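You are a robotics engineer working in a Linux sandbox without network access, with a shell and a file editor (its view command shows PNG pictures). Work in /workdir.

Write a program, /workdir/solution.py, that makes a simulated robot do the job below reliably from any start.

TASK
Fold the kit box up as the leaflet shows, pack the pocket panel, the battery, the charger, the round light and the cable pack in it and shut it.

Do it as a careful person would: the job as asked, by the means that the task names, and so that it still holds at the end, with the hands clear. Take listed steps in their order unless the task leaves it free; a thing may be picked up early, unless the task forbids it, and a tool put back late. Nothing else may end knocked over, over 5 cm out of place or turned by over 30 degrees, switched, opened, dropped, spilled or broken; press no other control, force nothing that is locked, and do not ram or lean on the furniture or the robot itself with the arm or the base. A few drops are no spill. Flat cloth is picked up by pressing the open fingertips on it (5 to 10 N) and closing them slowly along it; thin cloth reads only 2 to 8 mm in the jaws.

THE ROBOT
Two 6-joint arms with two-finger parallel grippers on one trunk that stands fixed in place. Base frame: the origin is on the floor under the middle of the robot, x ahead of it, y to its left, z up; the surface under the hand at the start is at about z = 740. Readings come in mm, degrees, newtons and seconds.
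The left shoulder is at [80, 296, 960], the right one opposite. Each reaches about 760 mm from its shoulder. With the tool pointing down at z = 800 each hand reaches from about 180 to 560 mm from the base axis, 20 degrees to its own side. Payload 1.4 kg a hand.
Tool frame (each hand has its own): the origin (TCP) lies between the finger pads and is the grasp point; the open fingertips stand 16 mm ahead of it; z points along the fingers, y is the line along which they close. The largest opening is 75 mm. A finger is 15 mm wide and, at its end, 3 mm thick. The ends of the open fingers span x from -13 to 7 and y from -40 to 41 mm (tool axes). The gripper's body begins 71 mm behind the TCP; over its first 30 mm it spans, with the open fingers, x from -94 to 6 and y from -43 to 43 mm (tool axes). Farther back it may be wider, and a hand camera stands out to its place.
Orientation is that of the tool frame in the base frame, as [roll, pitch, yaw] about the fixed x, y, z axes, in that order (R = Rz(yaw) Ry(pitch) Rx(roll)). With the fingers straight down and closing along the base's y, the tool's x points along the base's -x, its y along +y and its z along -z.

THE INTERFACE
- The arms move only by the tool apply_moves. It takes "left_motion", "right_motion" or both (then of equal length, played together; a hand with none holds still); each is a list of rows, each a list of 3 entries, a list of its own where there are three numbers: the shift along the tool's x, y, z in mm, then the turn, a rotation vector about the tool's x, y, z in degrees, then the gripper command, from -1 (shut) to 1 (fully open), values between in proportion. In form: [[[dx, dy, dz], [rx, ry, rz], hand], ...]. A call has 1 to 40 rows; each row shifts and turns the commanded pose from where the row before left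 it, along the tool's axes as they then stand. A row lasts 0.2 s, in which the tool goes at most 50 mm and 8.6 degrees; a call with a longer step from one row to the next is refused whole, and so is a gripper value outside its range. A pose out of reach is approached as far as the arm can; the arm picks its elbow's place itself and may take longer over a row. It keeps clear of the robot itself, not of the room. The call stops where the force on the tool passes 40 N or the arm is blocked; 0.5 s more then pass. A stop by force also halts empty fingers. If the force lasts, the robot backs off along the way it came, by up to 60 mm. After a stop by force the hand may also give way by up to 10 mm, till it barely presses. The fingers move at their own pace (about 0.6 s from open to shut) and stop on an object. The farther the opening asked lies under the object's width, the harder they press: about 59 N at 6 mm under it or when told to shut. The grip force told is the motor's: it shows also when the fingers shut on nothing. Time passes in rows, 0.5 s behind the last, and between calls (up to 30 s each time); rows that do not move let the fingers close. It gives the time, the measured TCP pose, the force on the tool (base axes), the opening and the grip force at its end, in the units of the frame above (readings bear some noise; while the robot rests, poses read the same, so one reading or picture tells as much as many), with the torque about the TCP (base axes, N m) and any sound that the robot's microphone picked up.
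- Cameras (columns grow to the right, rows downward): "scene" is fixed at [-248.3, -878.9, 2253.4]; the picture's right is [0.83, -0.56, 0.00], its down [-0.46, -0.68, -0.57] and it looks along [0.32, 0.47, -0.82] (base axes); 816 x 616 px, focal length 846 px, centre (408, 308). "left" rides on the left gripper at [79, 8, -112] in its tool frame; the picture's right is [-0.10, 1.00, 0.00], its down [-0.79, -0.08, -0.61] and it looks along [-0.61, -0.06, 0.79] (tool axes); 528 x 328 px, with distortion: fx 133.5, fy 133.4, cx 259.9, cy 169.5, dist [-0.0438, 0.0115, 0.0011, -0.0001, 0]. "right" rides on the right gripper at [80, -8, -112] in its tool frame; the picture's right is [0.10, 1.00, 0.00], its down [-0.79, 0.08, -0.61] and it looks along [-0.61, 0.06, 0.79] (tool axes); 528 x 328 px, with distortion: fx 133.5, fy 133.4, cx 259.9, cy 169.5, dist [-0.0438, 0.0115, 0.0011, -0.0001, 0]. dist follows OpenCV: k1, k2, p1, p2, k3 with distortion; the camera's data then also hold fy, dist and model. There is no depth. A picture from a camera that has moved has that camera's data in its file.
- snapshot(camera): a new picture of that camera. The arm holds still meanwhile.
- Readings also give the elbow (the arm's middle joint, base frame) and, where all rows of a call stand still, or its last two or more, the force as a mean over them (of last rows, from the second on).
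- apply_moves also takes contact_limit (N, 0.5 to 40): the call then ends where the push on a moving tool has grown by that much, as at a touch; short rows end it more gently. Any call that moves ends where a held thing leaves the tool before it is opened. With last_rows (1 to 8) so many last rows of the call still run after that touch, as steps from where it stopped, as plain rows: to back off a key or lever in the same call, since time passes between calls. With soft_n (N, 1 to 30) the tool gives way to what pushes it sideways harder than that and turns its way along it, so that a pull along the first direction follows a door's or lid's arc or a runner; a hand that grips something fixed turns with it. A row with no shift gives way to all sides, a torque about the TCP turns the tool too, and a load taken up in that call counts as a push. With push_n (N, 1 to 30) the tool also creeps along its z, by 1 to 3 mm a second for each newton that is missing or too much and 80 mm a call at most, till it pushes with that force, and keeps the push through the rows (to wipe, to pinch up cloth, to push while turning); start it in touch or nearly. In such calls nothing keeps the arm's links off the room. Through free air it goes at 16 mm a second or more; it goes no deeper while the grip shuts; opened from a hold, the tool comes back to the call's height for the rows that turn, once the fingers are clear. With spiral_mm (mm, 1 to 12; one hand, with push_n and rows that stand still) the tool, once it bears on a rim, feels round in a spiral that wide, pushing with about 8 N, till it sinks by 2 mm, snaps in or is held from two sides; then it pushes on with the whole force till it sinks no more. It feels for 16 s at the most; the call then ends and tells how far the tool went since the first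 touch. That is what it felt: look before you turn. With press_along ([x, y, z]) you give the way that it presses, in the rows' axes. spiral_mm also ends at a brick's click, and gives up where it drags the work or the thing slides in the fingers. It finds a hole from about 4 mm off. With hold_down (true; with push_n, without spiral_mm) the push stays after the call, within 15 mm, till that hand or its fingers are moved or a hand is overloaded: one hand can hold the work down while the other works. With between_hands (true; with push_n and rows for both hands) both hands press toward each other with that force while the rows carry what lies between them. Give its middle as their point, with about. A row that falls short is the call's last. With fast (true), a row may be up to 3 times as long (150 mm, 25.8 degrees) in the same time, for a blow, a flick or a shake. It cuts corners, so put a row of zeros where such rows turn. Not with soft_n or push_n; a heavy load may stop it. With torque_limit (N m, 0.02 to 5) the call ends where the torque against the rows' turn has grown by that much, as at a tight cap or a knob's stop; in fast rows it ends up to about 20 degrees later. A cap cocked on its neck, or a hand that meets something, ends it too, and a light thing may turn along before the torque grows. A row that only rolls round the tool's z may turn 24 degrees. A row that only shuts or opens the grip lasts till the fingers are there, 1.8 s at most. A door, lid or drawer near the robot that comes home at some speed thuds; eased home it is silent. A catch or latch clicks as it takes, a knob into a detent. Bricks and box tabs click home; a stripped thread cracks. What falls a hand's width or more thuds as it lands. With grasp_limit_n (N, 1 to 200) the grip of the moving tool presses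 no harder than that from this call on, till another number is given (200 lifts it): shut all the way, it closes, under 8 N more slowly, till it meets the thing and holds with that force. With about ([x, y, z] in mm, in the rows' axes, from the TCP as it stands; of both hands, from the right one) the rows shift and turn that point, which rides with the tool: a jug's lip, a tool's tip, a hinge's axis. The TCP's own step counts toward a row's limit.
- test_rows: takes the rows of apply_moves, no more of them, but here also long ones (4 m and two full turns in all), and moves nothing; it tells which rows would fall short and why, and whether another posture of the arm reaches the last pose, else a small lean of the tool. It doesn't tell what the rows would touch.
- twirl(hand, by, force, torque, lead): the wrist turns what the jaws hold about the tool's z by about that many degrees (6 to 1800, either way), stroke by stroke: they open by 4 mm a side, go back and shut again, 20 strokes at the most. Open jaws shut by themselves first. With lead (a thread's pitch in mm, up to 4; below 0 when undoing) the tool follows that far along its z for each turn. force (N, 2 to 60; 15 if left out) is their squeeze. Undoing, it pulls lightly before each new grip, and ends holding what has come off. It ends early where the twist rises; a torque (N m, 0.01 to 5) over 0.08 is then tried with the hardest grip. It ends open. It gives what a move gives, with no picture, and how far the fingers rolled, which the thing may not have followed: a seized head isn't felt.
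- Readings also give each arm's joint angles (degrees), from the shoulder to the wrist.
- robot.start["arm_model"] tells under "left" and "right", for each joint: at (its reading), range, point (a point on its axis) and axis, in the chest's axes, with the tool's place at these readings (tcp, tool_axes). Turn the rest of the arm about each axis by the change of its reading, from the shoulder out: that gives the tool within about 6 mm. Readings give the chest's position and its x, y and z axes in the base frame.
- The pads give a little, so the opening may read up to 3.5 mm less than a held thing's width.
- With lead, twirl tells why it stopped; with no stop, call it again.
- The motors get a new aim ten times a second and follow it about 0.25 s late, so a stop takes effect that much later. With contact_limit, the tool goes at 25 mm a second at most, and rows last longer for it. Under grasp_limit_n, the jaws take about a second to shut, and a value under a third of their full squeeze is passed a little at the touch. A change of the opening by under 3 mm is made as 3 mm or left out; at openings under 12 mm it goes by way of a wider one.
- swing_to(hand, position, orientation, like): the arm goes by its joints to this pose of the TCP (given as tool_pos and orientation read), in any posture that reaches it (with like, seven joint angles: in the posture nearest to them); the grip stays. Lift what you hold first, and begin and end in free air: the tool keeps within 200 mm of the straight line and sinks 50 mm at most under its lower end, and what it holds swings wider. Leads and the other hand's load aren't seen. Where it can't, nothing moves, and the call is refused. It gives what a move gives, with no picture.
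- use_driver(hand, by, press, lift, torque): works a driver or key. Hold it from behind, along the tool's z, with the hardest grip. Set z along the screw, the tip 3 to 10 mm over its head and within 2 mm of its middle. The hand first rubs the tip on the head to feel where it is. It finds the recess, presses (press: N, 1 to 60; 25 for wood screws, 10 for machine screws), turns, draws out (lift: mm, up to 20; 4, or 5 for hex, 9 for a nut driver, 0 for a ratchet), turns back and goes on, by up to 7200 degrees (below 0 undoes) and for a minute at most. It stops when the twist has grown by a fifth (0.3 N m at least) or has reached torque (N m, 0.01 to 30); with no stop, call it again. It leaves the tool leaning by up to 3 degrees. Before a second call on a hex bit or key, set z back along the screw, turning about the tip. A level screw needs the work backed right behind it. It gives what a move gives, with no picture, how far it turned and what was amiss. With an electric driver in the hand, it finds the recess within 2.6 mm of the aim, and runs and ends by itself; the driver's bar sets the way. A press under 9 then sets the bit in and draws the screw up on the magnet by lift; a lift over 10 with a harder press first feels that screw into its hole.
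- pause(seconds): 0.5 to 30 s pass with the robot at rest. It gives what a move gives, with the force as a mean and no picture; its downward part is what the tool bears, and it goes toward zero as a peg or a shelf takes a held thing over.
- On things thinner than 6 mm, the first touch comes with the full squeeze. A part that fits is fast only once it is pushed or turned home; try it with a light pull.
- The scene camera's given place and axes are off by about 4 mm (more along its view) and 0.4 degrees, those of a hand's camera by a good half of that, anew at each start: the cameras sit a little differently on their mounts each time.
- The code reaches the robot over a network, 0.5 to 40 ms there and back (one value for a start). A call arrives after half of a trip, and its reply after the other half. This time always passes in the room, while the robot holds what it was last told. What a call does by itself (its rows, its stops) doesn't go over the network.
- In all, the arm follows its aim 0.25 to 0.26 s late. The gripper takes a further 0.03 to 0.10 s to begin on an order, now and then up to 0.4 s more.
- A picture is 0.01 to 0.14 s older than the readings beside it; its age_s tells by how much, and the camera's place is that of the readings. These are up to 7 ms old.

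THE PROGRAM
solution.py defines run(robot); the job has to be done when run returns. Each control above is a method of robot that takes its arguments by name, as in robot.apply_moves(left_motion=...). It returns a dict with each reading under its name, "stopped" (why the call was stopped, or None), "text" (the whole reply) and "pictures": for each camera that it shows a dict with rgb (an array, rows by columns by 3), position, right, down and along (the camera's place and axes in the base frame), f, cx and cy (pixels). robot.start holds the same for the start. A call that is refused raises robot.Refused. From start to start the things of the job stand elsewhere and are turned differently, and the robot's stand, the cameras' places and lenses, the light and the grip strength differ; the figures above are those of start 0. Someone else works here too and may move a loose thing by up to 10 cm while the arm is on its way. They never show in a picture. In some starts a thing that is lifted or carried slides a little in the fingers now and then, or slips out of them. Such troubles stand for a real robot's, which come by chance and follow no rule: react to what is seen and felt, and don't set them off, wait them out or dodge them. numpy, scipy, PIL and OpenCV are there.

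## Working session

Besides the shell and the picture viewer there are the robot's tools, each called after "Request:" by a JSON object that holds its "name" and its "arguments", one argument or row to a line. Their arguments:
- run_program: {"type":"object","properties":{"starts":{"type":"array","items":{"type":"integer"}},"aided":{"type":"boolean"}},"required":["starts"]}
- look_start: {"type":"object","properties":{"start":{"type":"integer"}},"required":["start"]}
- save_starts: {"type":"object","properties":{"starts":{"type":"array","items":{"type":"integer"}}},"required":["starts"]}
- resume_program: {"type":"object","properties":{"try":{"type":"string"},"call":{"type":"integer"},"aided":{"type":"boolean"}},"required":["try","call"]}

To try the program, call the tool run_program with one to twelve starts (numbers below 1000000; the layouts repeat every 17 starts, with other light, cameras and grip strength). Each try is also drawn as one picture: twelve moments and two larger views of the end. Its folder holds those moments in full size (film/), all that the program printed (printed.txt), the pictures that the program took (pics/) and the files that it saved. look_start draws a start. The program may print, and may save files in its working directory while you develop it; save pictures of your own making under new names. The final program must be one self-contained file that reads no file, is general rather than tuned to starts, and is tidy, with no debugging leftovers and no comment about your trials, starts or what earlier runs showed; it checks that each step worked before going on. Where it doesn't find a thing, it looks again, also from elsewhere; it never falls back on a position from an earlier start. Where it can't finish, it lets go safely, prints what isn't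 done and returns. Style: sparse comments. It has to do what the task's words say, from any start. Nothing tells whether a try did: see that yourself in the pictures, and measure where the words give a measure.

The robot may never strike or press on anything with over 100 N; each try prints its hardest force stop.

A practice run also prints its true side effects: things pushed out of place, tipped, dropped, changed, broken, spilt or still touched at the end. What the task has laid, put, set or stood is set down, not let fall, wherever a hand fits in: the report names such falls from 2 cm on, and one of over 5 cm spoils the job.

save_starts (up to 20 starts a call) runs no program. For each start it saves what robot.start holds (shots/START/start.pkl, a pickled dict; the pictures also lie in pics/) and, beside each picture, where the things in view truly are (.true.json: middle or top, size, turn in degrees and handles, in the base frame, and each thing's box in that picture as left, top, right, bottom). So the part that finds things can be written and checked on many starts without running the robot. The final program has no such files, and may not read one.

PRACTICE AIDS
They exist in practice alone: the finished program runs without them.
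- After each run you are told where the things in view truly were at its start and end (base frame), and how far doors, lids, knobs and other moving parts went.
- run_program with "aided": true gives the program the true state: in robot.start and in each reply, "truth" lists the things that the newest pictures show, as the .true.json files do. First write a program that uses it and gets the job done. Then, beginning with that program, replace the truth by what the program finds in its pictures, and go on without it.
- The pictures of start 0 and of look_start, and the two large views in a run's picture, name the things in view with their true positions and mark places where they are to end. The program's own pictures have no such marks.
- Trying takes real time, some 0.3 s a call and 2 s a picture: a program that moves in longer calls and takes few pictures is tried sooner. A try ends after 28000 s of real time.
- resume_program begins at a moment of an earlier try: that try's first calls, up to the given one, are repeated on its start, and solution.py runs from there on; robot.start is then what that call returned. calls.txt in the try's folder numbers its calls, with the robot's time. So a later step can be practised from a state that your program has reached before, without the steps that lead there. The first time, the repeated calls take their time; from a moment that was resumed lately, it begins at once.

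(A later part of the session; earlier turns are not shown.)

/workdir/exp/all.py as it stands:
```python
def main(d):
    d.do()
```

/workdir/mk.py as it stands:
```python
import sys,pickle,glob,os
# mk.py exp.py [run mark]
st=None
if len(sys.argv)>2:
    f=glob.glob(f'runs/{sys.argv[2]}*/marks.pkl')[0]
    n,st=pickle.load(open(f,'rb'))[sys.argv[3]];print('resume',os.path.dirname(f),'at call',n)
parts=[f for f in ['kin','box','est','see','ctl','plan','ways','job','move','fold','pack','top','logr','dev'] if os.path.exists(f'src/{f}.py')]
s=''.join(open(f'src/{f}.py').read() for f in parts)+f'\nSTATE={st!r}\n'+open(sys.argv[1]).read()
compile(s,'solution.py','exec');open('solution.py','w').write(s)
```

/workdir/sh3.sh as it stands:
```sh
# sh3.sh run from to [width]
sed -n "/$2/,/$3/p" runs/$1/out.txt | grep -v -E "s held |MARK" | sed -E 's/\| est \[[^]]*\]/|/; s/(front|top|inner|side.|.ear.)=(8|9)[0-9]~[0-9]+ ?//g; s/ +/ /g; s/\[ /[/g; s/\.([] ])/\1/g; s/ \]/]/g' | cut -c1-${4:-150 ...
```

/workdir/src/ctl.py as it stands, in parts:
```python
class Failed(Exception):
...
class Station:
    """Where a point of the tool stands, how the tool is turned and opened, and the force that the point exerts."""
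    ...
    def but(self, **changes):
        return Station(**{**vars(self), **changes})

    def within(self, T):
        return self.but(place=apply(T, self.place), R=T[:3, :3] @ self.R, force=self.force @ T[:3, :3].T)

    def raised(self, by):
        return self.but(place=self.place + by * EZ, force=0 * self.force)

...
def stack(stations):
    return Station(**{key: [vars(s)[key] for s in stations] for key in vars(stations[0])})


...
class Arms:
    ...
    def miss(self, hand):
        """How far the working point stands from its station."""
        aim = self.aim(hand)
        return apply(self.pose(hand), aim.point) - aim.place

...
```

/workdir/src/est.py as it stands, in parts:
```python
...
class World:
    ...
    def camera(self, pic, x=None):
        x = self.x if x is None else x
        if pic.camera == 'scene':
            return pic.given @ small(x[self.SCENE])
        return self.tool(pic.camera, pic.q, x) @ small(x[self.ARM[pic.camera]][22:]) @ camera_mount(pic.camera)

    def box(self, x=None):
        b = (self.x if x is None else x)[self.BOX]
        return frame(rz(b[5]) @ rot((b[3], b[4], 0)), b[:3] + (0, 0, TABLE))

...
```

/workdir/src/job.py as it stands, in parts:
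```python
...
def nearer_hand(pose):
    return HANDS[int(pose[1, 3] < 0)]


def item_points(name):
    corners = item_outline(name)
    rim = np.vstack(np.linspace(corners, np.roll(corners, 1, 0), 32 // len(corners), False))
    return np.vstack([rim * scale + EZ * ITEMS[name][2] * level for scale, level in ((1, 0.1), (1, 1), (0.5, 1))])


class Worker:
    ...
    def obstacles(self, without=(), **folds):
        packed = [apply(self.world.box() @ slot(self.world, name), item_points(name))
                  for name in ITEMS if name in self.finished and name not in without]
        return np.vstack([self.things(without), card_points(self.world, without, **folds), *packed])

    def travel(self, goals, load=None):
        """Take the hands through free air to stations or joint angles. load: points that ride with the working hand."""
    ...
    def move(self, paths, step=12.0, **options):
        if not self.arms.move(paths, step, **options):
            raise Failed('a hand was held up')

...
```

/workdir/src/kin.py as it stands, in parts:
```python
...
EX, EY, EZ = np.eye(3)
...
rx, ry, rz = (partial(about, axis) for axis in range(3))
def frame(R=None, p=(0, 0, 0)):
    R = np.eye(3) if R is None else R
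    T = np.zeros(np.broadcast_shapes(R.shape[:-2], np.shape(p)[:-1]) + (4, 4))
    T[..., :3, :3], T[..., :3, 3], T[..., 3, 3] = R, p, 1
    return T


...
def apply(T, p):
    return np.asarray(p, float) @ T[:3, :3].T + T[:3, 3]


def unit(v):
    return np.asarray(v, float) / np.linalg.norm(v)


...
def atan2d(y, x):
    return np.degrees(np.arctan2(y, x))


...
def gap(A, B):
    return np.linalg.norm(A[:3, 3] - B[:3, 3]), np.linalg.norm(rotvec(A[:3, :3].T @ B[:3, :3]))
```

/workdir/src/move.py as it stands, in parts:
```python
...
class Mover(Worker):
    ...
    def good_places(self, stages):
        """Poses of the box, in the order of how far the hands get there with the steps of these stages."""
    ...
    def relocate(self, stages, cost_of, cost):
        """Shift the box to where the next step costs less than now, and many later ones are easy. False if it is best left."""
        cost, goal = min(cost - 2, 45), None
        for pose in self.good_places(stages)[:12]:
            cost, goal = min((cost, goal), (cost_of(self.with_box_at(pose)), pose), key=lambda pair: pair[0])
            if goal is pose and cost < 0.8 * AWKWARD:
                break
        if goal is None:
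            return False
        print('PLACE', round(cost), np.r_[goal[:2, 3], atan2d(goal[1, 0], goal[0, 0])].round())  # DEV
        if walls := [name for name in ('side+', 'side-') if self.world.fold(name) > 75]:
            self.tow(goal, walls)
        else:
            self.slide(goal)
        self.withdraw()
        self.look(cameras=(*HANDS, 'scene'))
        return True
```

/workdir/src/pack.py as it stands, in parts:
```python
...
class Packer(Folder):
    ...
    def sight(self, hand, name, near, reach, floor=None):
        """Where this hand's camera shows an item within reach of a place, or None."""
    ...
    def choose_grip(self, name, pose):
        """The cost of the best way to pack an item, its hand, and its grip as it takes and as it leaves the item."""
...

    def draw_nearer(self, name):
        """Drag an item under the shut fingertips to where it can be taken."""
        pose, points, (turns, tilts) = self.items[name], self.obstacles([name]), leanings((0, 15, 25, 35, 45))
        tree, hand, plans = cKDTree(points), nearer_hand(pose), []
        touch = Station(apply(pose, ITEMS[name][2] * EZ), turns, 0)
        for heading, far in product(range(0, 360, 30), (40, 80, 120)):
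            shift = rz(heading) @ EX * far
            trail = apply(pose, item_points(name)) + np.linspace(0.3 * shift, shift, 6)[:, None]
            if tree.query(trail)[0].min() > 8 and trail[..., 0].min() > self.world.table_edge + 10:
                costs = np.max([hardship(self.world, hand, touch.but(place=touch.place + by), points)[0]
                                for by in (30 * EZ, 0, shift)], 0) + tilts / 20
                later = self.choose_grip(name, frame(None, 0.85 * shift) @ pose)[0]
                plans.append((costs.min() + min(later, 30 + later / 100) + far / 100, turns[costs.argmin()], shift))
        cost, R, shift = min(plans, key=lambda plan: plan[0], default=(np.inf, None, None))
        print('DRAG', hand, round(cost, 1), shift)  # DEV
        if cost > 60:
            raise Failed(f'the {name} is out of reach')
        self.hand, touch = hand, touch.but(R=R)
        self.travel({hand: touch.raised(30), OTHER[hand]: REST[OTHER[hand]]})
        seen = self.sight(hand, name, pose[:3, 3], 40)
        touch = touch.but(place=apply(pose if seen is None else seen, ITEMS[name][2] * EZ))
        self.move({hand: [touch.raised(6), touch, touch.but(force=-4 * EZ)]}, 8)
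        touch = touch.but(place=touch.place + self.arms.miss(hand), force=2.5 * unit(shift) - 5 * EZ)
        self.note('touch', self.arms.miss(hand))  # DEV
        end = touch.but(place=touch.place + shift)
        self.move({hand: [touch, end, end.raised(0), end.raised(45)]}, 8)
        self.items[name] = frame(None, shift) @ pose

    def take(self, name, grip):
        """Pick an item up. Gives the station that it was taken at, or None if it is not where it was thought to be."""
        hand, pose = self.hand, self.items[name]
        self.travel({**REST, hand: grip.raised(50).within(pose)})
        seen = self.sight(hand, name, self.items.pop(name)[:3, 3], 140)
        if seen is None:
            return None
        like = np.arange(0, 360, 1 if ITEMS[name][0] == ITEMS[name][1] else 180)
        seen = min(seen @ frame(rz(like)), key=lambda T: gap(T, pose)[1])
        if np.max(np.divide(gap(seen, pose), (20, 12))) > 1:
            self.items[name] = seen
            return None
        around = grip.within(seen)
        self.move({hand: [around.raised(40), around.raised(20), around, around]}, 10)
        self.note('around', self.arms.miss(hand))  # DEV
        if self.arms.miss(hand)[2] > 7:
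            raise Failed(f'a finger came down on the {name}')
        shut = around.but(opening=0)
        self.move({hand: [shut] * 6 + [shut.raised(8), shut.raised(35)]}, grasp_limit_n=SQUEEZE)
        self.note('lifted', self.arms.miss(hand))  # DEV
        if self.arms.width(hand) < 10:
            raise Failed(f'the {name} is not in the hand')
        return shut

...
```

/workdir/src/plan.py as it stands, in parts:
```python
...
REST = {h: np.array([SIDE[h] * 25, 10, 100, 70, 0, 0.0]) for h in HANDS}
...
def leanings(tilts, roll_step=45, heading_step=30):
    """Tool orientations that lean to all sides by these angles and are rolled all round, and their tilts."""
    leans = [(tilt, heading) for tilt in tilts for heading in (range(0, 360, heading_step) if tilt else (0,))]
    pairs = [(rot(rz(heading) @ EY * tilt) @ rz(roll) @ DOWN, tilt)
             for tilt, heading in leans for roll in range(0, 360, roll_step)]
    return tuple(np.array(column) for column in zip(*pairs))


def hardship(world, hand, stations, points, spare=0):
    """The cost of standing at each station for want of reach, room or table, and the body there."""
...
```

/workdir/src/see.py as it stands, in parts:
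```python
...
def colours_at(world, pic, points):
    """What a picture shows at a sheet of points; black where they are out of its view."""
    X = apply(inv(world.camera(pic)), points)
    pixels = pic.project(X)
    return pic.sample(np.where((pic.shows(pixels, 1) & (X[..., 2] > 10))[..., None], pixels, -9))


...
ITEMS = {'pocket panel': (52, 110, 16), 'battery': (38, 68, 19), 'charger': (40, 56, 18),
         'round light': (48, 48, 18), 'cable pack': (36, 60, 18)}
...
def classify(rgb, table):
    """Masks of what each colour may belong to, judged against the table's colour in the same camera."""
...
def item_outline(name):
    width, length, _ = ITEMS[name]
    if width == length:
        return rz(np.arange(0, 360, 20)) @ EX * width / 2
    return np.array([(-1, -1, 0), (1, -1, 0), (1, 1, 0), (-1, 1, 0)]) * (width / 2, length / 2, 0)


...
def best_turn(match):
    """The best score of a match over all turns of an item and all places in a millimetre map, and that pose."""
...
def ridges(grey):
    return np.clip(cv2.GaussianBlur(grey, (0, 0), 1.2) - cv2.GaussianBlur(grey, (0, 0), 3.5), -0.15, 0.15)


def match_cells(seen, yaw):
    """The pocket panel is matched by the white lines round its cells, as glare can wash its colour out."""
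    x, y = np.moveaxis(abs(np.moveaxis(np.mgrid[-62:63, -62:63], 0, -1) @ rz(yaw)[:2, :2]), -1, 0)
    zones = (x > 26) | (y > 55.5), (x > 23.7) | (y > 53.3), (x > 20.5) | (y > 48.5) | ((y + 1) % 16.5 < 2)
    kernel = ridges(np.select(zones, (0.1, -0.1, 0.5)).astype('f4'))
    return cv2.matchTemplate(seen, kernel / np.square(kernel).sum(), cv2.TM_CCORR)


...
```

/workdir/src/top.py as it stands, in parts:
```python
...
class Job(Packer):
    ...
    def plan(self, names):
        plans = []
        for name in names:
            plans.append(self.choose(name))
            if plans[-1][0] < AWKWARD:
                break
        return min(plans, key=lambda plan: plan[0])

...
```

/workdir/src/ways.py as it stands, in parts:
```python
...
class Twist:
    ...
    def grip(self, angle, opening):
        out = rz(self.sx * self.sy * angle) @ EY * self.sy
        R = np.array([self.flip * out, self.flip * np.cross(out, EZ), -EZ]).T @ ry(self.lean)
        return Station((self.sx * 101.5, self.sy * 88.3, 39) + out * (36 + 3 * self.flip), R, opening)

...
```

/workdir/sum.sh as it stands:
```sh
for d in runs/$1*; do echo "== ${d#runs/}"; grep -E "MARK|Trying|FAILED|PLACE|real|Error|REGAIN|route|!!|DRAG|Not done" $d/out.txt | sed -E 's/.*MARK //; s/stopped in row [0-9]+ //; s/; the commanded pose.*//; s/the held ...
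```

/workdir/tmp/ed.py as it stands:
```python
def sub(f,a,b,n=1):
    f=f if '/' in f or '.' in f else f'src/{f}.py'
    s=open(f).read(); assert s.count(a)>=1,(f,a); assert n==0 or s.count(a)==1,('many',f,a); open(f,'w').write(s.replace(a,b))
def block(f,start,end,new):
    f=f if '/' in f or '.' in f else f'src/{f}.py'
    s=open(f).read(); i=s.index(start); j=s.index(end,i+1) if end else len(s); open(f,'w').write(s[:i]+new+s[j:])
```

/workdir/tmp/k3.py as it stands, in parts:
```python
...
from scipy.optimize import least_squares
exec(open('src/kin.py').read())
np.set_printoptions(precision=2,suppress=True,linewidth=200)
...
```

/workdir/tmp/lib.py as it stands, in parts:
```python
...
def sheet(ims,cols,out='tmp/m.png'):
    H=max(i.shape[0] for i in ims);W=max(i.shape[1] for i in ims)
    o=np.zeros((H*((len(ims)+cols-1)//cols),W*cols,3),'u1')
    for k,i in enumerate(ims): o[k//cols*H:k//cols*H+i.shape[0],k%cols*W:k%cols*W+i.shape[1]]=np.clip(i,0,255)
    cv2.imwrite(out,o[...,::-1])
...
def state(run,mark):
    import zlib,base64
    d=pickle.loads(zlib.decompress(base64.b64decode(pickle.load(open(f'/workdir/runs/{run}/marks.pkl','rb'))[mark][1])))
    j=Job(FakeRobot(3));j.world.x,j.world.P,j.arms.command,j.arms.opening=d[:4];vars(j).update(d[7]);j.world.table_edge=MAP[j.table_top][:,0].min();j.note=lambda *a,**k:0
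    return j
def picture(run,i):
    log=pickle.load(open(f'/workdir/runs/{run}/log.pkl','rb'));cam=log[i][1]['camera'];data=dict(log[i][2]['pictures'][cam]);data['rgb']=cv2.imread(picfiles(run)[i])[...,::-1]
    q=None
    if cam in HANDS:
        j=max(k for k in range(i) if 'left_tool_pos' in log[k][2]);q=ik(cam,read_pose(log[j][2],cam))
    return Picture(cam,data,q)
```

```bash
cd /workdir; sh sh3.sh 061_start70 "GRIP pocket" "GRIP charger" 170 | head -50
```

```text
GRIP pocket panel right 180.0 52 -24
DRAG right 5.6 [-120 0 0]
route 7.1 [237 38 2] [0 16 0]
pocke 0.29 631s sight None true [701.0, -220.0, 748.0] 121.0 #270 b371,92,16 l=6 F [-6.3 1.5 0.2] w0
633s touch [-12 -0.8 -11.2] #271 b371,92,16 BW=38 F [-6 0.1 1.2] w0
GRIP pocket panel right 2.7 52 -24
pocke 0.8 642s sight [575 -223 740 121] true [580.0, -220.0, 748.0] 121.0 #274 b371,92,16 F [-1.7 0.9 1.2] w75
GRIP pocket panel right 2.7 52 -24
pocke 0.94 644s sight [576 -222 740 121] true [580.0, -220.0, 748.0] 121.0 #276 b371,92,16 F [4.6 -0.7 -0.4] w75
646s around [1.8 -1.6 3.7] #277 b371,92,16 F [-0.3 -0.1 0.6] w75
650s lifted [-0.8 -2.4 -1.8] #278 b371,92,16 F [-3.2 0.5 -0.2] w51
657s look [185, 100] #281 b371,92,16 | back=38~1 lid=9~1 flap=61~1 wing+=91~1 wing-=93~1
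pocke 0.66 657s sight [385 56 812.9 106] true [406.0, 65.0, 818.0] 106.0 #282 b371,92,16 F [-3.1 -1.5 0.6] w51
slid -19.0
662s laid [1.9 -2.6 2.4] #285 b381,92,20 BW=35 F [0.5 0.6 3.2] w51
pocke 0.94 666s sight [421 68 743 106] true [426.0, 70.0, 751.0] 106.0 #287 b381,92,20 F [-0.4 -0.2 -0.2] w75
GRIP pocket panel left 5.7 52 -24
pocke 1.02 671s sight [422 68 743 106] true [426.0, 70.0, 751.0] 106.0 #289 b381,92,20 F [1.3 -1.8 0.5] w75
673s around [-0.6 -0.8 -0.2] #290 b381,92,20 F [-0.5 0.4 0.5] w75
677s lifted [-1.2 1.8 -3.7] #291 b381,92,20 F [-1.1 0.3 -1.7] w51
route 20.3 [316 -4 108] [11 0 0]
REGAIN [0, 84] [107, 200] [376 90 20] []
693s look [107, 200] #294 b381,92,20 | back=34~0 lid=7~1 flap=62~1 wing+=91~1 wing-=93~1
697s look [104, 209] #297 b381,92,20 | back=34~0 lid=7~0 flap=62~1 wing+=91~1 wing-=93~1
pocke 0.81 697s sight [416 66 811.4 110] true [419.0, 66.0, 820.0] 110.0 #298 b381,92,20 F [-0.7 0.1 -0] w51
slid 1.0
702s laid [-2.1 -0.6 -2.2] #301 b381,92,20 F [-1.6 2.7 3.4] w51
pocke 0.98 705s sight [416 67 743 110] true [419.0, 68.0, 751.0] 110.0 #303 b381,92,20 F [0.6 -0.6 -1.2] w75
GRIP battery right 1.1 38 0
batte 0.86 709s sight [464 -315 740 8] true [467.0, -313.0, 749.0] 8.0 #305 b381,92,20 F [1.2 0.2 1.4] w75
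711s around [3.1 -2.1 1.8] #306 b381,92,20 F [-1.3 0.4 1.2] w75
715s lifted [0.2 -1.9 -2] #307 b381,92,20 F [1.4 -0.1 -1.8] w37
723s look [204, 173] #310 b381,92,20 | back=34~0 lid=7~1 flap=62~1 wing+=91~1 wing-=93~1
batte 0.83 723s sight [333 40 815.4 19] true [337.0, 40.0, 824.0] 20.0 #311 b381,92,20 F [-0 -0.6 0.3] w37
slid 2.1
729s laid [0.5 -1.1 2.2] #314 b381,92,20 F [-1.4 -1.7 5.6] w37
batte 0.87 732s sight [335 38 743 20] true [338.0, 41.0, 752.0] 20.0 #316 b381,92,20 F [-0.2 -0 -1] w74
GRIP charger left 62.6 40 -24
```

```bash
cd /workdir; cat src/see.py; grep -h -B1 "^slid" runs/05[5-9]*/out.txt runs/06*/out.txt | grep -v "^--" | paste - - | sed -E 's/ +/ /g; s/#.*w[0-9]+//' | awk '{print}' | grep pocke | cut -c1-120
```

```text
CELL = 4.0
MAP = np.stack(np.meshgrid(np.arange(60, 900, CELL), np.arange(-700, 700, CELL), [TABLE], indexing='ij'), -1)[:, :, 0]


def colours_at(world, pic, points):
    """What a picture shows at a sheet of points; black where they are out of its view."""
    X = apply(inv(world.camera(pic)), points)
    pixels = pic.project(X)
    return pic.sample(np.where((pic.shows(pixels, 1) & (X[..., 2] > 10))[..., None], pixels, -9))


def best_placing(evidence, stencil, yaws):
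    """Where on the map a stencil, a function of x and y, agrees best with the evidence; and how well."""
    span = np.arange(-400, 401, CELL)
    square = np.stack(np.meshgrid(span, span, indexing='ij'), -1)
    best = (-np.inf,)
    for yaw in yaws:
        kernel = stencil(square @ rz(yaw)[:2, :2]).astype('f4')
        scores = cv2.filter2D(evidence.astype('f4'), -1, kernel, borderType=cv2.BORDER_CONSTANT) / abs(kernel).sum()
        cell = np.unravel_index(scores.argmax(), scores.shape)
        best = max(best, (scores[cell], *MAP[cell][:2], yaw))
    return best


def blank_stencil():
    shape = np.zeros((1200, 1200), 'u1')
    for *_, outline in PANELS.values():
        cv2.fillPoly(shape, [np.round(outline[:, ::-1] + 600).astype('i4')], 1)
    shape = 2.0 * shape - cv2.dilate(shape, np.ones((61, 61), 'u1'))
    return lambda p: shape[tuple(np.moveaxis(p + 600, -1, 0).astype(int))]


def calibrate(pictures):
    """Find the flat blank, and with its outline the errors of the cameras and arms."""
    warm = np.array([warmth(colours_at(World(), pic, MAP)) for pic in pictures])
    card, table = (warm > 0.17).sum(0), (warm < -0.05).sum(0)
    score, x, y, yaw = best_placing((card - table) / (card + table + 1), blank_stencil(), range(-180, 180, 4))
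    best = (0, None)
    for first in range(0, len(pictures), 3) if score > 0.4 else ():
        world, waiting = World(), pictures[first:] + pictures[:first]
        world.reset(World.BOX, (x, y, 0, 0, 0, yaw), (15, 15, 0, 0, 0, 3))
        for _ in range(2):
            waiting = [pic for pic in waiting if not world.absorb(pic)]
        best = max(best, (len(pictures) - len(waiting), world), key=lambda pair: pair[0])
        if best[0] > 0.8 * len(pictures):
            break
    print('blank', round(score, 2), x, y, yaw, first, best[0], end=' ')  # DEV
    return best[1] if best[0] > 0.5 * len(pictures) else None


# Width, length and height.
ITEMS = {'pocket panel': (52, 110, 16), 'battery': (38, 68, 19), 'charger': (40, 56, 18),
         'round light': (48, 48, 18), 'cable pack': (36, 60, 18)}


def table_colour(world, pictures):
    rgb = np.array([colours_at(world, pic, MAP[60:180, 50:300]) for pic in pictures])
    return np.median(rgb[warmth(rgb) < -0.05], axis=0)


def classify(rgb, table):
    """Masks of what each colour may belong to, judged against the table's colour in the same camera."""
    r, light, b = np.moveaxis(np.log((rgb + 3) / (table + 3)), -1, 0)
    red, blue = r - light, b - light
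    return {
        'table': (abs(red) < 0.08) & (abs(blue + 0.015) < 0.065) & (light > -0.9),
        'card': (abs(red - 0.35) < 0.07) & (abs(blue + 0.43) < 0.1),
        'paper': (abs(red - 0.2) < 0.06) & (abs(blue + 0.18) < 0.06) & (light > -0.2),
        'pocket panel': (blue - red > 0.1) & (blue > 0.08) & (abs(light + 0.65) < 0.55),
        'battery': (red < 0.08) & (red + blue < -0.3) & (blue < -0.2),
        'charger': (red > 0.46) & (blue < -0.55 * red),
        'round light': (abs(red - 0.19) < 0.08) & (abs(blue + 0.3) < 0.1) & (light > np.where(blue < -1.37 * red, -0.4, 0.3)),
        'cable pack': (red > 0.55) & (blue > -0.4 * red),
    }


def item_outline(name):
    width, length, _ = ITEMS[name]
    if width == length:
        return rz(np.arange(0, 360, 20)) @ EX * width / 2
    return np.array([(-1, -1, 0), (1, -1, 0), (1, 1, 0), (-1, 1, 0)]) * (width / 2, length / 2, 0)


def spot_item(world, pictures, tables, name, area, floor):
    """The cell of the area where the pictures agree on a patch of the item's colour and size, if any."""
    width, length, height = ITEMS[name]
    masks = [classify(colours_at(world, pic, MAP + (floor + height) * EZ), tables[pic.camera]) for pic in pictures]
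    own, table, card = (np.sum([mask[kind] for mask in masks], 0) for kind in (name, 'table', 'card'))
    radius = CELL * np.hypot(*np.mgrid[-26:27, -26:27])
    core, ring = radius < width / 2, abs(radius - np.hypot(width, length) / 2 - 25) < 10
    scores = cv2.filter2D(own / np.maximum(own + table + card, 1), -1, core / core.sum() - 3 * ring / ring.sum())
    scores = scores * area * np.sqrt(cv2.blur(own.astype(float), (7, 7)))
    return MAP[np.unravel_index(scores.argmax(), scores.shape)] + floor * EZ if scores.max() > 0.1 else None


def best_turn(match):
    """The best score of a match over all turns of an item and all places in a millimetre map, and that pose."""
    def fit(yaw):
        scores = match(yaw)
        _, score, _, (y, x) = cv2.minMaxLoc(scores)
        return score, yaw, (x - len(scores) // 2, y - len(scores) // 2, 0)

    _, yaw, _ = max(map(fit, range(0, 180, 6)))
    score, yaw, shift = max(map(fit, range(yaw - 4, yaw + 5)))
    return score, frame(rz(yaw), shift)


def match_silhouette(evidence, eye, name, yaw):
    top = item_outline(name) @ rz(yaw).T
    corners = np.vstack([top, top + (eye - top) * ITEMS[name][2] / eye[2]])[:, 1::-1] + 80
    kernel = cv2.fillConvexPoly(np.zeros((161, 161), 'f4'), cv2.convexHull((16 * corners).astype('i4')), 1, shift=4)
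    return cv2.matchTemplate(evidence, kernel / kernel.sum(), cv2.TM_CCORR)


def ridges(grey):
    return np.clip(cv2.GaussianBlur(grey, (0, 0), 1.2) - cv2.GaussianBlur(grey, (0, 0), 3.5), -0.15, 0.15)


def match_cells(seen, yaw):
    """The pocket panel is matched by the white lines round its cells, as glare can wash its colour out."""
    x, y = np.moveaxis(abs(np.moveaxis(np.mgrid[-62:63, -62:63], 0, -1) @ rz(yaw)[:2, :2]), -1, 0)
    zones = (x > 26) | (y > 55.5), (x > 23.7) | (y > 53.3), (x > 20.5) | (y > 48.5) | ((y + 1) % 16.5 < 2)
    kernel = ridges(np.select(zones, (0.1, -0.1, 0.5)).astype('f4'))
    return cv2.matchTemplate(seen, kernel / np.square(kernel).sum(), cv2.TM_CCORR)


def hidden_by_box(world, pic, sheet):
    camera = inv(world.camera(pic))
    rays = apply(camera, sheet[::5, ::5])
    _, far = cast([camera @ world.box() @ T for T in panel_poses(world.x[World.FOLDS]).values()], rays.reshape(-1, 3))
    hidden = cv2.dilate((far < 1).reshape(rays.shape[:2]).astype('u1'), np.ones((3, 3), 'u1'))
    return cv2.resize(hidden, sheet.shape[:2]) > 0


def find_item(world, pictures, tables, name, area, floor=0.0, guess=None):
    """The pose of an item's underside, from the picture that shows it best; None if it is not in the area."""
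    middle = spot_item(world, pictures, tables, name, area, floor)
    if middle is None and guess is None:
        return None
    middle = np.array([*(guess if middle is None else middle)[:2], TABLE + floor])
    span, views = np.arange(-125.0, 126), []
    sheet = middle + np.stack(np.meshgrid(span, span, [ITEMS[name][2]], indexing='ij'), -1)[:, :, 0]
    for pic in pictures:
        rgb, eye = colours_at(world, pic, sheet), world.camera(pic)[:3, 3] - middle
        if name == 'pocket panel':
            score, pose = best_turn(partial(match_cells, ridges(np.log(rgb[..., 0] + 20))))
            views.append((score, score, pose))
        else:
            masks = classify(rgb, tables[pic.camera])
            own = cv2.morphologyEx(masks[name].astype('f4'), cv2.MORPH_CLOSE, np.ones((9, 9), 'u1'))
            ground = masks['table'] | masks['card'] & ~hidden_by_box(world, pic, sheet)
            evidence = cv2.GaussianBlur(own - (ground & (own == 0)), (0, 0), 1.5)
            score, pose = best_turn(partial(match_silhouette, evidence, eye, name))
            views.append((score * abs(evidence[75:-75, 75:-75]).mean() ** 3 * pic.focal[0] * eye[2] / (eye @ eye), score, pose))
    _, score, pose = max(views, key=lambda view: view[0])
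    print(name[:5], round(score, 2), end=' ')  # DEV
    return frame(None, middle) @ pose if score > (0.5 if name == 'pocket panel' and guess is not None else 0.22) else None


def leaflet_stencil(p):
    x, y = p[..., 0], abs(p[..., 1])
    return 2.0 * ((x > 0) & (x < 20) & (y < 210)) - ((x > -24) & (x < 20) & (y < 250))


def find_surroundings(world, pictures, tables):
    """The part of the map that is table top, and points on the leaflet."""
    masks = [classify(colours_at(world, pic, MAP), tables[pic.camera]) for pic in pictures]
    table, card, paper = (np.sum([mask[kind] for mask in masks], 0) for kind in ('table', 'card', 'paper'))
    score, x, y, yaw = best_placing((paper - table - card) / (paper + table + card + 1), leaflet_stencil, range(-45, 46))
    print('leaflet', round(score, 2), x, y, yaw, end=' ')  # DEV
    board = np.array([(0, across, up) for across in range(-210, 211, 14) for up in range(0, 301, 15)])
    top = table + card >= 2
    xs, ys = np.flatnonzero(top.mean(1) > 0.35), np.flatnonzero(top.mean(0) > 0.35)
    top[:] = False
    top[xs[0]:xs[-1] + 1, ys[0]:ys[-1] + 1] = True
    return top, apply(frame(rz(yaw) @ ry(21), (x, y, TABLE)), board) if score > 0.25 else None
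pocke 0.21 592s sight [426. 54. 813.5 93. ] true [415.0, 64.0, 820.0] 105.0 TILT1 	slid 8.3
pocke 0.17 664s sight [410. 55. 813.9 96. ] true [416.0, 64.0, 822.0] -75.0 	slid -1.3
pocke 0.4 587s sight [417. 22. 812.7 93. ] true [406.0, 21.0, 821.0] 95.0 	slid 12.3
pocke 0.35 521s sight [363. 45. 815.1 103. ] true [368.0, 44.0, 823.0] 104.0 	slid -1.8
pocke 0.39 734s sight [404. 31. 813.1 90. ] true [406.0, 33.0, 822.0] -92.0 	slid -1.3
pocke 0.35 598s sight [409. 36. 813.8 96. ] true [411.0, 39.0, 821.0] 97.0 	slid -0.9
pocke 0.26 583s sight [404. 46. 811.3 86. ] true [412.0, 53.0, 812.0] 95.0 TILT1 	slid -8.2
pocke 0.3 608s sight [403. 53. 813.9 96. ] true [394.0, 51.0, 821.0] 94.0 	slid -6.2
pocke 0.89 609s sight [428. 38. 812.5 99. ] true [422.0, 40.0, 820.0] -81.0 	slid 0.2
pocke 0.74 702s sight [403. -98. 812.3 98. ] true [407.0, -97.0, 818.0] 98.0 	slid 3.7
pocke 0.94 600s sight [408. 34. 813.1 90. ] true [403.0, 35.0, 822.0] 90.0 	slid 2.1
pocke 0.93 656s sight [421. 35. 809.9 99. ] true [420.0, 34.0, 819.0] -82.0 	slid 0.8
pocke 0.83 859s sight [420. 36. 813.1 97. ] true [424.0, 41.0, 819.0] -82.0 TILT1 	slid -1.7
pocke 0.81 627s sight [413. 52. 810.9 107. ] true [407.0, 53.0, 820.0] 107.0 	slid 0.1
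pocke 0.93 653s sight [437. 13. 813.3 97. ] true [436.0, 14.0, 822.0] 97.0 TILT1 	slid 1.0
pocke 0.88 672s sight [421. 37. 813.2 98. ] true [422.0, 42.0, 821.0] -81.0 	slid -0.6
pocke 0.87 589s sight [349. 137. 815.6 98. ] true [350.0, 137.0, 824.0] 99.0 	slid -2.1
pocke 0.9 611s sight [396. 40. 812.1 97. ] true [400.0, 41.0, 820.0] 97.0 	slid 0.3
pocke 1.06 660s sight [ 383. -128. 812.7 99. ] true [381.0, -130.0, 822.0] 98.0 	slid 0.2
pocke 0.66 657s sight [385. 56. 812.9 106. ] true [406.0, 65.0, 818.0] 106.0 	slid -19.0
pocke 0.81 697s sight [416. 66. 811.4 110. ] true [419.0, 66.0, 820.0] 110.0 	slid 1.0
pocke 0.98 746s sight [411. 35. 814.7 89. ] true [410.0, 36.0, 824.0] -91.0 	slid 3.3
pocke 0.93 574s sight [395. 57. 815.2 105. ] true [397.0, 58.0, 823.0] 105.0 	slid 1.0
pocke 0.73 612s sight [409. 57. 815.7 106. ] true [414.0, 59.0, 822.0] -74.0 	slid 0.4
pocke 0.98 619s sight [ 397. -100. 813.3 97. ] true [399.0, -99.0, 822.0] 97.0 	slid 1.3
```

```bash
cd /workdir; cat > tmp/t3.py <<'E'
exec(open('/workdir/tmp/lib.py').read())
run='061_start70'
j=state(run,'back');w=j.world
pic=picture(run,282)
ims=[]
for z in (808,810,812.9,816):
    middle=np.array([404,64,z]);span=np.arange(-125.,126)
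    sh=middle+np.stack(np.meshgrid(span,span,[16],indexing='ij'),-1)[:,:,0]
    rgb=colours_at(w,pic,sh);seen=ridges(np.log(rgb[...,0]+20))
    sc,pose=best_turn(partial(match_cells,seen));yaw=atan2d(pose[1,0],pose[0,0])
    m=match_cells(seen,yaw);c=len(m)//2
    print(z,round(sc,2),pose[:2,3],yaw,'near',m[c-8:c+9,c-8:c+9].max().round(2))
    ims.append(rgb)
sheet([ims[2],pic.rgb if hasattr(pic,'rgb') else ims[2]],2)
E
python3 tmp/t3.py
```

```text
808 0.78 [ 2. -1.] 106.0 near 0.78
810 0.83 [ 0. -2.] 106.0 near 0.83
812.9 0.66 [-19.  -8.] 106.0 near 0.64
816 0.42 [-23.  -9.] 109.0 near 0.34
```

View /workdir/tmp/m.png

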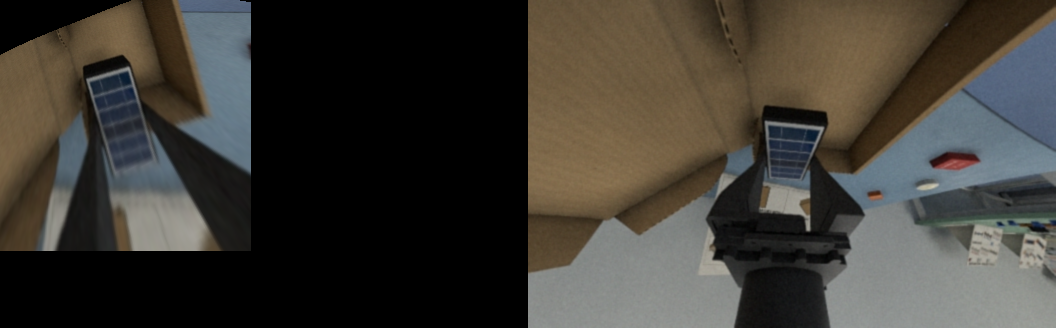

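```bash
cd /workdir; cp -r src tmp/src_061; cat tmp/ed.py; sh sum.sh 061 700; sh sh3.sh 061_start73 "blank" "GRIP" 130 | grep -E "PLACE|PLAN|slid|TOUCH" | head -30
```

```text
def sub(f,a,b,n=1):
    f=f if '/' in f or '.' in f else f'src/{f}.py'
    s=open(f).read(); assert s.count(a)>=1,(f,a); assert n==0 or s.count(a)==1,('many',f,a); open(f,'w').write(s.replace(a,b))
def block(f,start,end,new):
    f=f if '/' in f or '.' in f else f'src/{f}.py'
    s=open(f).read(); i=s.index(start); j=s.index(end,i+1) if end else len(s); open(f,'w').write(s[:i]+new+s[j:])
== 061_start70
cal 20;PLACE 1 [418 70 32];side+ 49;side- 69;fear+ 80;fear- 91;fear- 102;bear- 113;PLACE 7 [460 210 -24];bear+ 133;PLACE 0 [432 110 -16];!! 156 (left hand): LOST;front 164;TRY the finger slipped over the edge.;wing+ 198;PLACE 2 [376 90 16];wing- 226;flap 244;PLACE 5 [362 90 16];back 268;DRAG right 5.6 [-120];route 7.1 [237 38 2] [ 0 16 0];pocket panel 272;pocket panel 274;pocket panel 287;route 20.3 [316 -4 108] [11 0 0];REGAIN [0, 84] [107, 200] [376 90 20] [];pocket panel 303;battery 316;DRAG left 3.1 [-103.9 -60 0 ];charger 320;charger 333;round light 346;cable pack 348;cable pack 361;lid 383;real 1047 cpu 239;

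== 061_start73
cal 20;side+ 40;PLACE 9 [362 50 -8];PLACE 9 [362 50 -8];PLACE 9 [362 50 -8];side- 87;fear- 98;bear+ 109;bear- 120;bear- 131;PLACE 0 [334 50 -8];fear+ 151;front 176;wing+ 195;PLACE 6 [376 70 0];TRY the finger slipped over the edge.;wing- 238;flap 256;back 271;pocket panel 284;battery 297;DRAG left 2.5 [103.9 -60 0 ];charger 301;charger 314;round light 327;cable pack 340;lid 362;real 1205 cpu 380;

== 061_start75
cal 20;side- 40;PLACE 4 [376 70 -8];side+ 69;fear+ 80;fear- 91;bear+ 102;bear- 113;front 138;wing+ 157;PLACE 2 [362 90 16];wing- 185;flap 203;back 218;DRAG right 3.8 [-103.9 60 0 ];pocket panel 222;pocket panel 235;battery 248;charger 261;round light 274;cable pack 287;lid 309;real 882 cpu 183;

== 061_start77
cal 20;PLACE 1 [418 90 32];side- 49;PLACE 2 [362 90 0];side+ 78;fear+ 89;fear- 100;bear- 111;PLACE 0 [362 70 0];bear+ 131;front 152;wing+ 171;PLACE 3 [376 90 16];wing- 199;flap 217;back 232;DRAG right 5.6 [-103.9 60 0 ];pocket panel 236;pocket panel 249;battery 262;charger 275;round light 288;DRAG left 4.9 [-120];cable pack 292;cable pack 305;lid 327;real 977 cpu 225;

== 061_start86
cal 20;side- 40;PLACE 3 [362 -50 0];side+ 69;fear+ 80;fear- 91;bear+ 102;bear- 113;!! 128 (left hand): LOST;front 135;PLACE 3 [362 -10 0];wing+ 164;PLACE 3 [376 70 16];wing- 192;flap 211;PLACE 6 [362 50 8];back 235;DRAG right 9.3 [-120];pocket panel 239;pocket panel 241;pocket panel 261;DRAG right 113.0 [-120];TRY the pocket panel is out of reach.;DRAG right 112.7 [-120];TRY the pocket panel is out of reach.;DRAG right 112.7 [-120];TRY the pocket panel is out of reach.;DRAG right 112.7 [-120];TRY the pocket panel is out of reach.;DRAG right 112.8 [-120];TRY the pocket panel is out of reach.;DRAG right 112.8 [-120];TRY the pocket panel is out of reach.;DRAG right 112.8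 [-120];TRY the pocket p

== 061_start91
cal 20;side- 40;PLACE 4 [ 390 -170 -156];side+ 69;fear+ 80;fear- 91;PLACE 1 [ 418 -210 -164];bear+ 111;bear- 122;front 143;PLACE 4 [ 432 -210 -156];wing+ 171;wing- 190;flap 208;PLACE 7 [ 362 -70 -172];back 232;pocket panel 245;!! 250 (right hand): LOST;TRY an arm was held up on its way.;battery 277;battery 290;charger 303;round light 316;cable pack 329;lid 351;real 1068 cpu 259;

PLAN side+ left [101.5 70] flip 1 lean 0 cost 6.9 [1.2 1 30 -30 -30]
PLACE 9 [362 50 -8]
TOUCH 1 right [101.5 -45 27.5]
103s slid [0.3 1.1 0.4] #45 b359,47,-7 F [-2 -1.1 -0.3] w36
PLACE 9 [362 50 -8]
TOUCH 1 right [101.5 -45 27.5]
125s slid [0.1 1.4 1.7] #54 b361,48,-8 F [0.1 -0.6 0.4] w36
PLACE 9 [362 50 -8]
TOUCH 1 right [101.5 -45 27.5]
147s slid [-0.6 0.8 1.3] #63 b361,48,-7 F [-0.1 -0.2 -0.1] w36
PLAN side- right [-101.5 35] flip 1 lean 0 cost 12.0 [6 1 30 30 60]
PLAN fear- left flip -1 lean 0 skew 15 last 150 cost 3.2 [3.2 0 0 0 -180]
PLAN bear+ right flip 1 lean 0 skew 0 last 160 cost 0.2 [0.2 0 0 0 180]
PLAN bear- right flip 1 lean 0 skew 0 last 80 cost 4.3 [4.3 0 0 0 180]
PLAN bear- right flip -1 lean 0 skew 0 last 160 cost 0.0 [0 0 0 0 180]
PLACE 0 [334 50 -8]
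TOUCH -1 right [-101.5 -45 27.5]
324s slid [2.5 -0.9 0.1] #136 b339,47,-8 BW=0 F [1 0.4 0.7] w36
PLAN fear+ left flip 1 lean 0 skew 0 last 150 cost 0.0 [0 0 0 -60 -240]
PLAN front left [0 91.5] flip 1 lean 0 cost 0.1 [0 0.1 15 0 -60]
PLAN wing+ right [97 -248] flip 1 lean 0 cost 2.0 [0 1 30 -60 -200]
PLACE 6 [376 70 0]
TOUCH -1 right [-101.5 -45 27.5]
499s slid [0.8 0.4 1.5] #200 b375,69,0 F [-0.1 -1.8 0.2] w36
PLAN wing- left [-97 -218] flip -1 lean 12 cost 5.6 [3 1 30 60 -275]
PLAN wing- left [-97 -218] flip -1 lean 12 cost 6.8 [4.5 0.3 15 60 -275]
PLAN flap right [-25 -317.7] flip -1 lean 0 cost 0.2 [0 0.1 15 -30 -200]
PLAN back right [-30 -91.5] flip -1 lean 0 cost 6.7 [0 4.9 42 0 -30]
```

```bash
cd /workdir; cat > tmp/e1.py <<'E'
exec(open('tmp/ed.py').read())
sub('move',"""        for pose in self.good_places(stages)[:12]:
""","""        for pose in [T for T in self.good_places(stages) if apart(T, self.world.box(), 8, 3)][:12]:
""")
open('src/kin.py','a').write('''

def apart(A, B, millimetres, degrees):
    shift, turn = gap(A, B)
    return shift > millimetres or turn > degrees
''')
sub('see',"""    for pic in pictures:
        rgb, eye = colours_at(world, pic, sheet), world.camera(pic)[:3, 3] - middle
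        if name == 'pocket panel':
            score, pose = best_turn(partial(match_cells, ridges(np.log(rgb[..., 0] + 20))))
            views.append((score, score, pose))
        else:
            masks = classify(rgb, tables[pic.camera])
""","""    for pic in pictures:
        if name == 'pocket panel':
            for sag in np.outer((-6, -3, 0, 3) if floor > 20 else 0, EZ):
                red = colours_at(world, pic, sheet + sag)[..., 0]
                score, pose = best_turn(partial(match_cells, ridges(np.log(red + 20))))
                views.append((score, score, frame(None, sag) @ pose))
        else:
            masks, eye = classify(colours_at(world, pic, sheet), tables[pic.camera]), world.camera(pic)[:3, 3] - middle
""")
block('pack',"    def draw_nearer(self, name):","        around = grip.within(seen)",'''    def confirm(self, name):
        """The item's exact pose as the working hand sees it, or None if it does not lie as it was thought to."""
        pose = self.items.pop(name)
        seen = self.sight(self.hand, name, pose[:3, 3], 140)
        if seen is None:
            return None
        alike = np.arange(0, 360, 1 if ITEMS[name][0] == ITEMS[name][1] else 180)
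        seen = self.items[name] = min(seen @ frame(rz(alike)), key=lambda T: gap(T, pose)[1])
        return None if apart(seen, pose, 20, 12) else seen

    def choose_drag(self, name):
        """The cost of the best way to drag an item nearer, the fingertips' station on it, and the shift."""
        pose, points, (turns, tilts) = self.items[name], self.obstacles([name]), leanings((0, 15, 25, 35, 45, 55, 68))
        corner = min(item_outline(name), key=lambda p: apply(pose, p)[0])
        spots = np.outer((0, 0.55), corner) + ITEMS[name][2] * EZ
        touches, tree, plans = Station(apply(pose, spots)[:, None], turns, 0), cKDTree(points), []
        for heading, far in product(range(0, 360, 30), (40, 80, 120)):
            shift = rz(heading) @ EX * far
            trail = apply(pose, item_points(name)) + np.linspace(0.3 * shift, shift, 6)[:, None]
            if tree.query(trail)[0].min() > 8 and trail[..., 0].min() > self.world.table_edge + 10:
                costs = np.max([hardship(self.world, self.hand, touches.but(place=touches.place + by), points)[0]
                                for by in (30 * EZ, 0, shift)], 0) + tilts / 20 + (tilts / 50) ** 4 + [[0], [2]]
                i, j = np.unravel_index(costs.argmin(), costs.shape)
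                if costs.min() < 40:
                    later = self.choose_grip(name, frame(None, 0.85 * shift) @ pose)[0]
                    touch = Station(spots[i], pose[:3, :3].T @ turns[j], 0)
                    plans.append((costs.min() + min(later, 30 + later / 40) + far / 100, touch, shift))
        return min(plans, key=lambda plan: plan[0], default=(np.inf, None, None))

    def draw_nearer(self, name):
        """Drag an item under the shut fingertips to where it can be taken."""
        pose = self.items[name]
        hand = self.hand = nearer_hand(pose)
        _, touch, shift = self.choose_drag(name)
        if not touch:
            del self.items[name]
            raise Failed(f'the {name} is out of reach')
        print('DRAG', hand, round(_, 1), shift, touch.place, round(np.degrees(np.arccos(-touch.R[2, 2]))))  # DEV
        self.travel({**REST, hand: touch.within(pose).raised(30)})
        seen = self.confirm(name)
        if seen is None and name in self.items:
            return
        pose = self.items.pop(name, pose)
        touch = touch.within(pose)
        self.move({hand: [touch.raised(6), touch, touch.but(force=-4 * EZ)]}, 8)
        self.note('touch', self.arms.miss(hand))  # DEV
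        if seen is None and self.arms.miss(hand)[2] < -8:
            raise Failed(f'the {name} is not under the fingers')
        touch = touch.but(place=touch.place + self.arms.miss(hand), force=2.5 * unit(shift) - 5 * EZ)
        end = touch.but(place=touch.place + shift)
        self.move({hand: [touch, end, end.raised(0), end.raised(45)]}, 8)
        self.items[name] = frame(None, shift) @ pose

    def take(self, name, grip):
        """Pick an item up. Gives the station that it was taken at, or None if it is not where it was thought to be."""
        hand = self.hand
        self.travel({**REST, hand: grip.raised(50).within(self.items[name])})
        if self.confirm(name) is None:
            return None
''')
sub('pack',"        around = grip.within(seen)","        around = grip.within(self.items.pop(name))")
E
python3 tmp/e1.py; cat > tmp/t4.py <<'E'
exec(open('/workdir/tmp/lib.py').read())
j=state('061_start86','pocket panel');j.hand='right'
for x,y in ((685,-296),(767,-287),(800,-300),(790,-380),(740,-230)):
    j.items['pocket panel'][:2,3]=x,y
    t=time.time();c,touch,shift=j.choose_drag('pocket panel')
    print(x,y,round(c,1),shift,touch and (touch.place,round(np.degrees(np.arccos(-touch.R[2,2])))),round(time.time()-t,1))
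j.hand='left'
for x,y in ((672,298),(730,298),(772,298),(700,230),(760,480)):
    j.items['charger'][:2,3]=x,y
    t=time.time();c,touch,shift=j.choose_drag('charger')
    print(x,y,round(c,1),shift,touch and (touch.place,round(np.degrees(np.arccos(-touch.R[2,2])))),round(time.time()-t,1))
E
python3 tmp/t4.py; python3 mk.py exp/all.py 061_start86 "pocket panel"
```

```text
685 -296 9.1 [-120.    0.    0.] (array([ 0.,  0., 16.]), 35) 5.9
767 -287 42.5 [-120.    0.    0.] (array([14.3, 30.3, 16. ]), 55) 7.2
800 -300 48.3 [-120.    0.    0.] (array([14.3, 30.3, 16. ]), 68) 6.2
790 -380 48.1 [-120.    0.    0.] (array([14.3, 30.3, 16. ]), 55) 7.2
740 -230 43.0 [ -60.  -103.9    0. ] (array([ 0.,  0., 16.]), 55) 5.2
672 298 4.7 [-120.    0.    0.] (array([ 0.,  0., 18.]), 25) 9.8
730 298 13.5 [-120.    0.    0.] (array([ 0.,  0., 18.]), 45) 7.5
772 298 38.1 [-120.    0.    0.] (array([ 0.,  0., 18.]), 55) 5.8
700 230 9.5 [-103.9   60.     0. ] (array([ 0.,  0., 18.]), 35) 3.4
760 480 38.5 [-103.9  -60.     0. ] (array([ 0.,  0., 18.]), 55) 6.5
resume runs/061_start86 at call 261
```

Request:
{"name": "resume_program", "arguments": {
  "try": "061_start86",
  "call": 261,
  "aided": true
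}}

```text
start 86: the program ran to its end; ended at 945 s after 111 calls; force stops 0; side effects: none; picture: runs/062_start86/film.png
truly, at the start (base frame, mm): kit box middle [459.0, 45.0, 741.0], turned 162.0 degrees; pocket panel middle [685.0, -296.0, 748.0], turned -27.0 degrees; kit box inside top [459.0, 43.0, 743.0], turned 162.0 degrees; battery middle [479.0, -503.0, 749.0], turned 75.0 degrees; charger middle [672.0, 298.0, 749.0], turned 32.0 degrees; round light middle [516.0, 393.0, 749.0], turned 165.0 degrees; cable pack middle [565.0, 468.0, 749.0], turned 86.0 degrees; kit box right front ear middle [375.0, 197.0, 741.0], turned to -0.0 degrees (shut 90.0, open 0.0); kit box right side middle [338.0, 85.0, 741.0], turned to 0.0 degrees (shut 90.0, open 0.0); kit box lid flap middle [352.0, -277.0, 741.0], turned to 0.0 degrees (shut 90.0, open 0.0); kit box right back ear middle [301.0, -26.0, 741.0], turned to 0.0 degrees (shut 90.0, open 0.0); kit box front wall middle [497.0, 157.0, 741.0], turned to -0.0 degrees (shut 90.0, open 0.0); kit box wall top middle [506.0, 186.0, 741.0], turned to -0.0 degrees (shut 90.0, open 0.0); kit box inner wall middle [515.0, 214.0, 741.0], turned to -0.0 degrees (shut 90.0, open 0.0); kit box back wall middle [422.0, -67.0, 741.0], turned to -0.0 degrees (shut 90.0, open 0.0); kit box lid middle [387.0, -174.0, 741.0], turned to -0.0 degrees (shut 90.0, open 0.0)
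truly, at the end (base frame, mm): kit box middle [370.0, 52.0, 741.0], turned -171.0 degrees; kit box inside top [370.0, 50.0, 743.0], turned -171.0 degrees; kit box wall top middle [356.0, 139.0, 795.0], turned to 86.3 degrees (shut 90.0, open 0.0); kit box front wall middle [356.0, 142.0, 768.0], turned to 89.5 degrees (shut 90.0, open 0.0); kit box inner wall middle [357.0, 135.0, 769.0], turned to 92.9 degrees (shut 90.0, open 0.0); kit box lid flap middle [357.0, 131.0, 771.0], turned to 87.1 degrees (shut 90.0, open 0.0); kit box lid middle [371.0, 45.0, 794.0], turned to 92.7 degrees (shut 90.0, open 0.0); kit box right back ear middle [312.0, -47.0, 768.0], turned to 89.5 degrees (shut 90.0, open 0.0); kit box right lid wing middle [275.0, 34.0, 773.0], turned to 92.5 degrees (shut 90.0, open 0.0); kit box right side middle [269.0, 36.0, 768.0], turned to 89.7 degrees (shut 90.0, open 0.0); kit box left side middle [470.0, 67.0, 768.0], turned to 89.3 degrees (shut 90.0, open 0.0); kit box back wall middle [384.0, -40.0, 768.0], turned to 87.7 degrees (shut 90.0, open 0.0)
truly, parts that move: kit box right front ear turns from 90 (shut) to 0 (open) degrees: -0 at the start, -31.6 to 150.1 on the way, 89.6 at the end; kit box right side turns from 90 (shut) to 0 (open) degrees: 0 at the start, 0 to 147.8 on the way, 89.7 at the end; kit box lid flap turns from 90 (shut) to 0 (open) degrees: 0 at the start, 0 to 116.6 on the way, 87.1 at the end; kit box right back ear turns from 90 (shut) to 0 (open) degrees: 0 at the start, -31.6 to 159.8 on the way, 89.5 at the end; kit box front wall turns from 90 (shut) to 0 (open) degrees: -0 at the start, -2.3 to 90.5 on the way, 89.5 at the end; kit box wall top turns from 90 (shut) to 0 (open) degrees: -0 at the start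, -0.3 to 98 on the way, 86.3 at the end; kit box inner wall turns from 90 (shut) to 0 (open) degrees: -0 at the start, -0 to 110.2 on the way, 92.9 at the end; kit box back wall turns from 90 (shut) to 0 (open) degrees: -0 at the start, -0.4 to 90.6 on the way, 87.7 at the end
```

```bash
cd /workdir; ls runs | tail -1; sh sh3.sh $(ls runs | tail -1) "GRIP pocket" "GRIP battery" 150 | head -50; sh sum.sh 062
```

```text
062_start86
GRIP pocket panel right 647.5 52 24
DRAG right 42.5 [-120 0 0] [14.3 30.3 16] 55
pocke 0.64 652s sight [763 -287 740 150] true [770.0, -287.0, 748.0] -30.0 #263 b370,52,9 FW=90 iw=93 lfe=90 llw=92 l=8 lf=65 rfe=90 wt=86 F [-3 1 0.7
654s touch [-0.2 -1.4 -1.1] #264 b370,52,9 F [0.1 1.3 4.5] w0
GRIP pocket panel right 142.4 52 -24
DRAG right 3.8 [-120 0 0] [0 0 16] 25
pocke 0.74 671s sight [764 -287 740 150] true [770.0, -287.0, 748.0] -30.0 #267 b370,52,9 BW=40 lbe=94 F [-1.7 0.5 0.6] w0
GRIP pocket panel right 631.5 52 24
DRAG right 42.2 [-120 0 0] [0 0 16] 55
pocke 0.74 684s sight [764 -286 740 150] true [770.0, -287.0, 748.0] -30.0 #269 b370,52,9 F [-4 0.5 1.7] w0
686s touch [-0.4 -3.6 -0.7] #270 b370,52,9 F [-4.2 1.2 4.9] w0
GRIP pocket panel right 144.6 52 -24
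DRAG right 3.8 [-120 0 0] [0 0 16] 25
pocke 0.76 702s sight [763 -289 740 150] true [767.0, -287.0, 748.0] -30.0 #273 b370,52,9 F [-6.2 -0.8 1.1] w0
GRIP pocket panel right 628.1 52 24
DRAG right 41.8 [-120 0 0] [0 0 16] 55
pocke 0.67 717s sight [760 -286 740 150] true [767.0, -287.0, 748.0] -30.0 #275 b370,52,9 F [-5.6 0.8 1.3] w0
719s touch [-0.6 -1.4 -2] #276 b370,52,9 F [-0.4 -1.4 5.4] w0
GRIP pocket panel right 135.0 52 -24
DRAG right 3.8 [-120 0 0] [0 0 16] 25
pocke 0.83 737s sight [645 -285 740 150] true [649.0, -284.0, 748.0] -29.0 #279 b370,52,9 F [-0.6 -0.1 0.2] w0
739s touch [-1.8 -0.2 -1.6] #280 b370,52,9 F [2.1 0.9 6] w0
GRIP pocket panel right 1.3 52 -12
pocke 0.84 748s sight [529 -288 740 150] true [532.0, -287.0, 748.0] -29.0 #283 b370,52,9 rbe=95 rlw=93 F [4.7 -0.1 -0.7] w75
750s around [-0.7 -0.5 -0.4] #284 b370,52,9 F [-0.3 -0.6 1.7] w75
754s lifted [-1.9 0.1 -2.9] #285 b370,52,9 F [1.7 -1 -0.9] w52
762s look [189, 105] #288 b370,52,9 ls=89 rs=90 | back=37~1 lid=10~1 flap=63~1 wing+=91~1 wing-=91~1
pocke 0.96 762s sight [400 21 807 99] true [401.0, 22.0, 816.0] -81.0 TILT1 #289 b370,52,9 F [1.1 0.7 0.3] w51
slid 0.2
768s laid [-0.5 -2.2 2.7] #292 b370,52,9 F [0.7 2.1 11.7] w51
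pocke 0.98 771s sight [400 21 743 99] true [402.0, 22.0, 751.0] -81.0 #294 b370,52,9 F [-0.2 0.2 -0.5] w75
GRIP battery right 2.3 38 -12
== 062_start86
cal 261;DRAG right 42.5 [-120] [14.3 30.3 16 ] 55;pocket panel 265;DRAG right 3.8 [-120] [ 0 0 16] 25;pocket panel 267;DRAG right 42.2 [-120] [ 0 0 16] 55;pocket panel 271;DRAG right 3.8 [-120] [ 0 0 16] 25;pocket panel 273;DRAG right 41.8 [-120] [ 0 0 16] 55;pocket panel 277;DRAG right 3.8 [-120] [ 0 0 16] 25;pocket panel 281;pocket panel 294;battery 307;DRAG left 4.4 [-120] [ 0 0 18] 25;charger 311;charger 324;round light 337;cable pack 350;lid 372;real 289 cpu 101;
```

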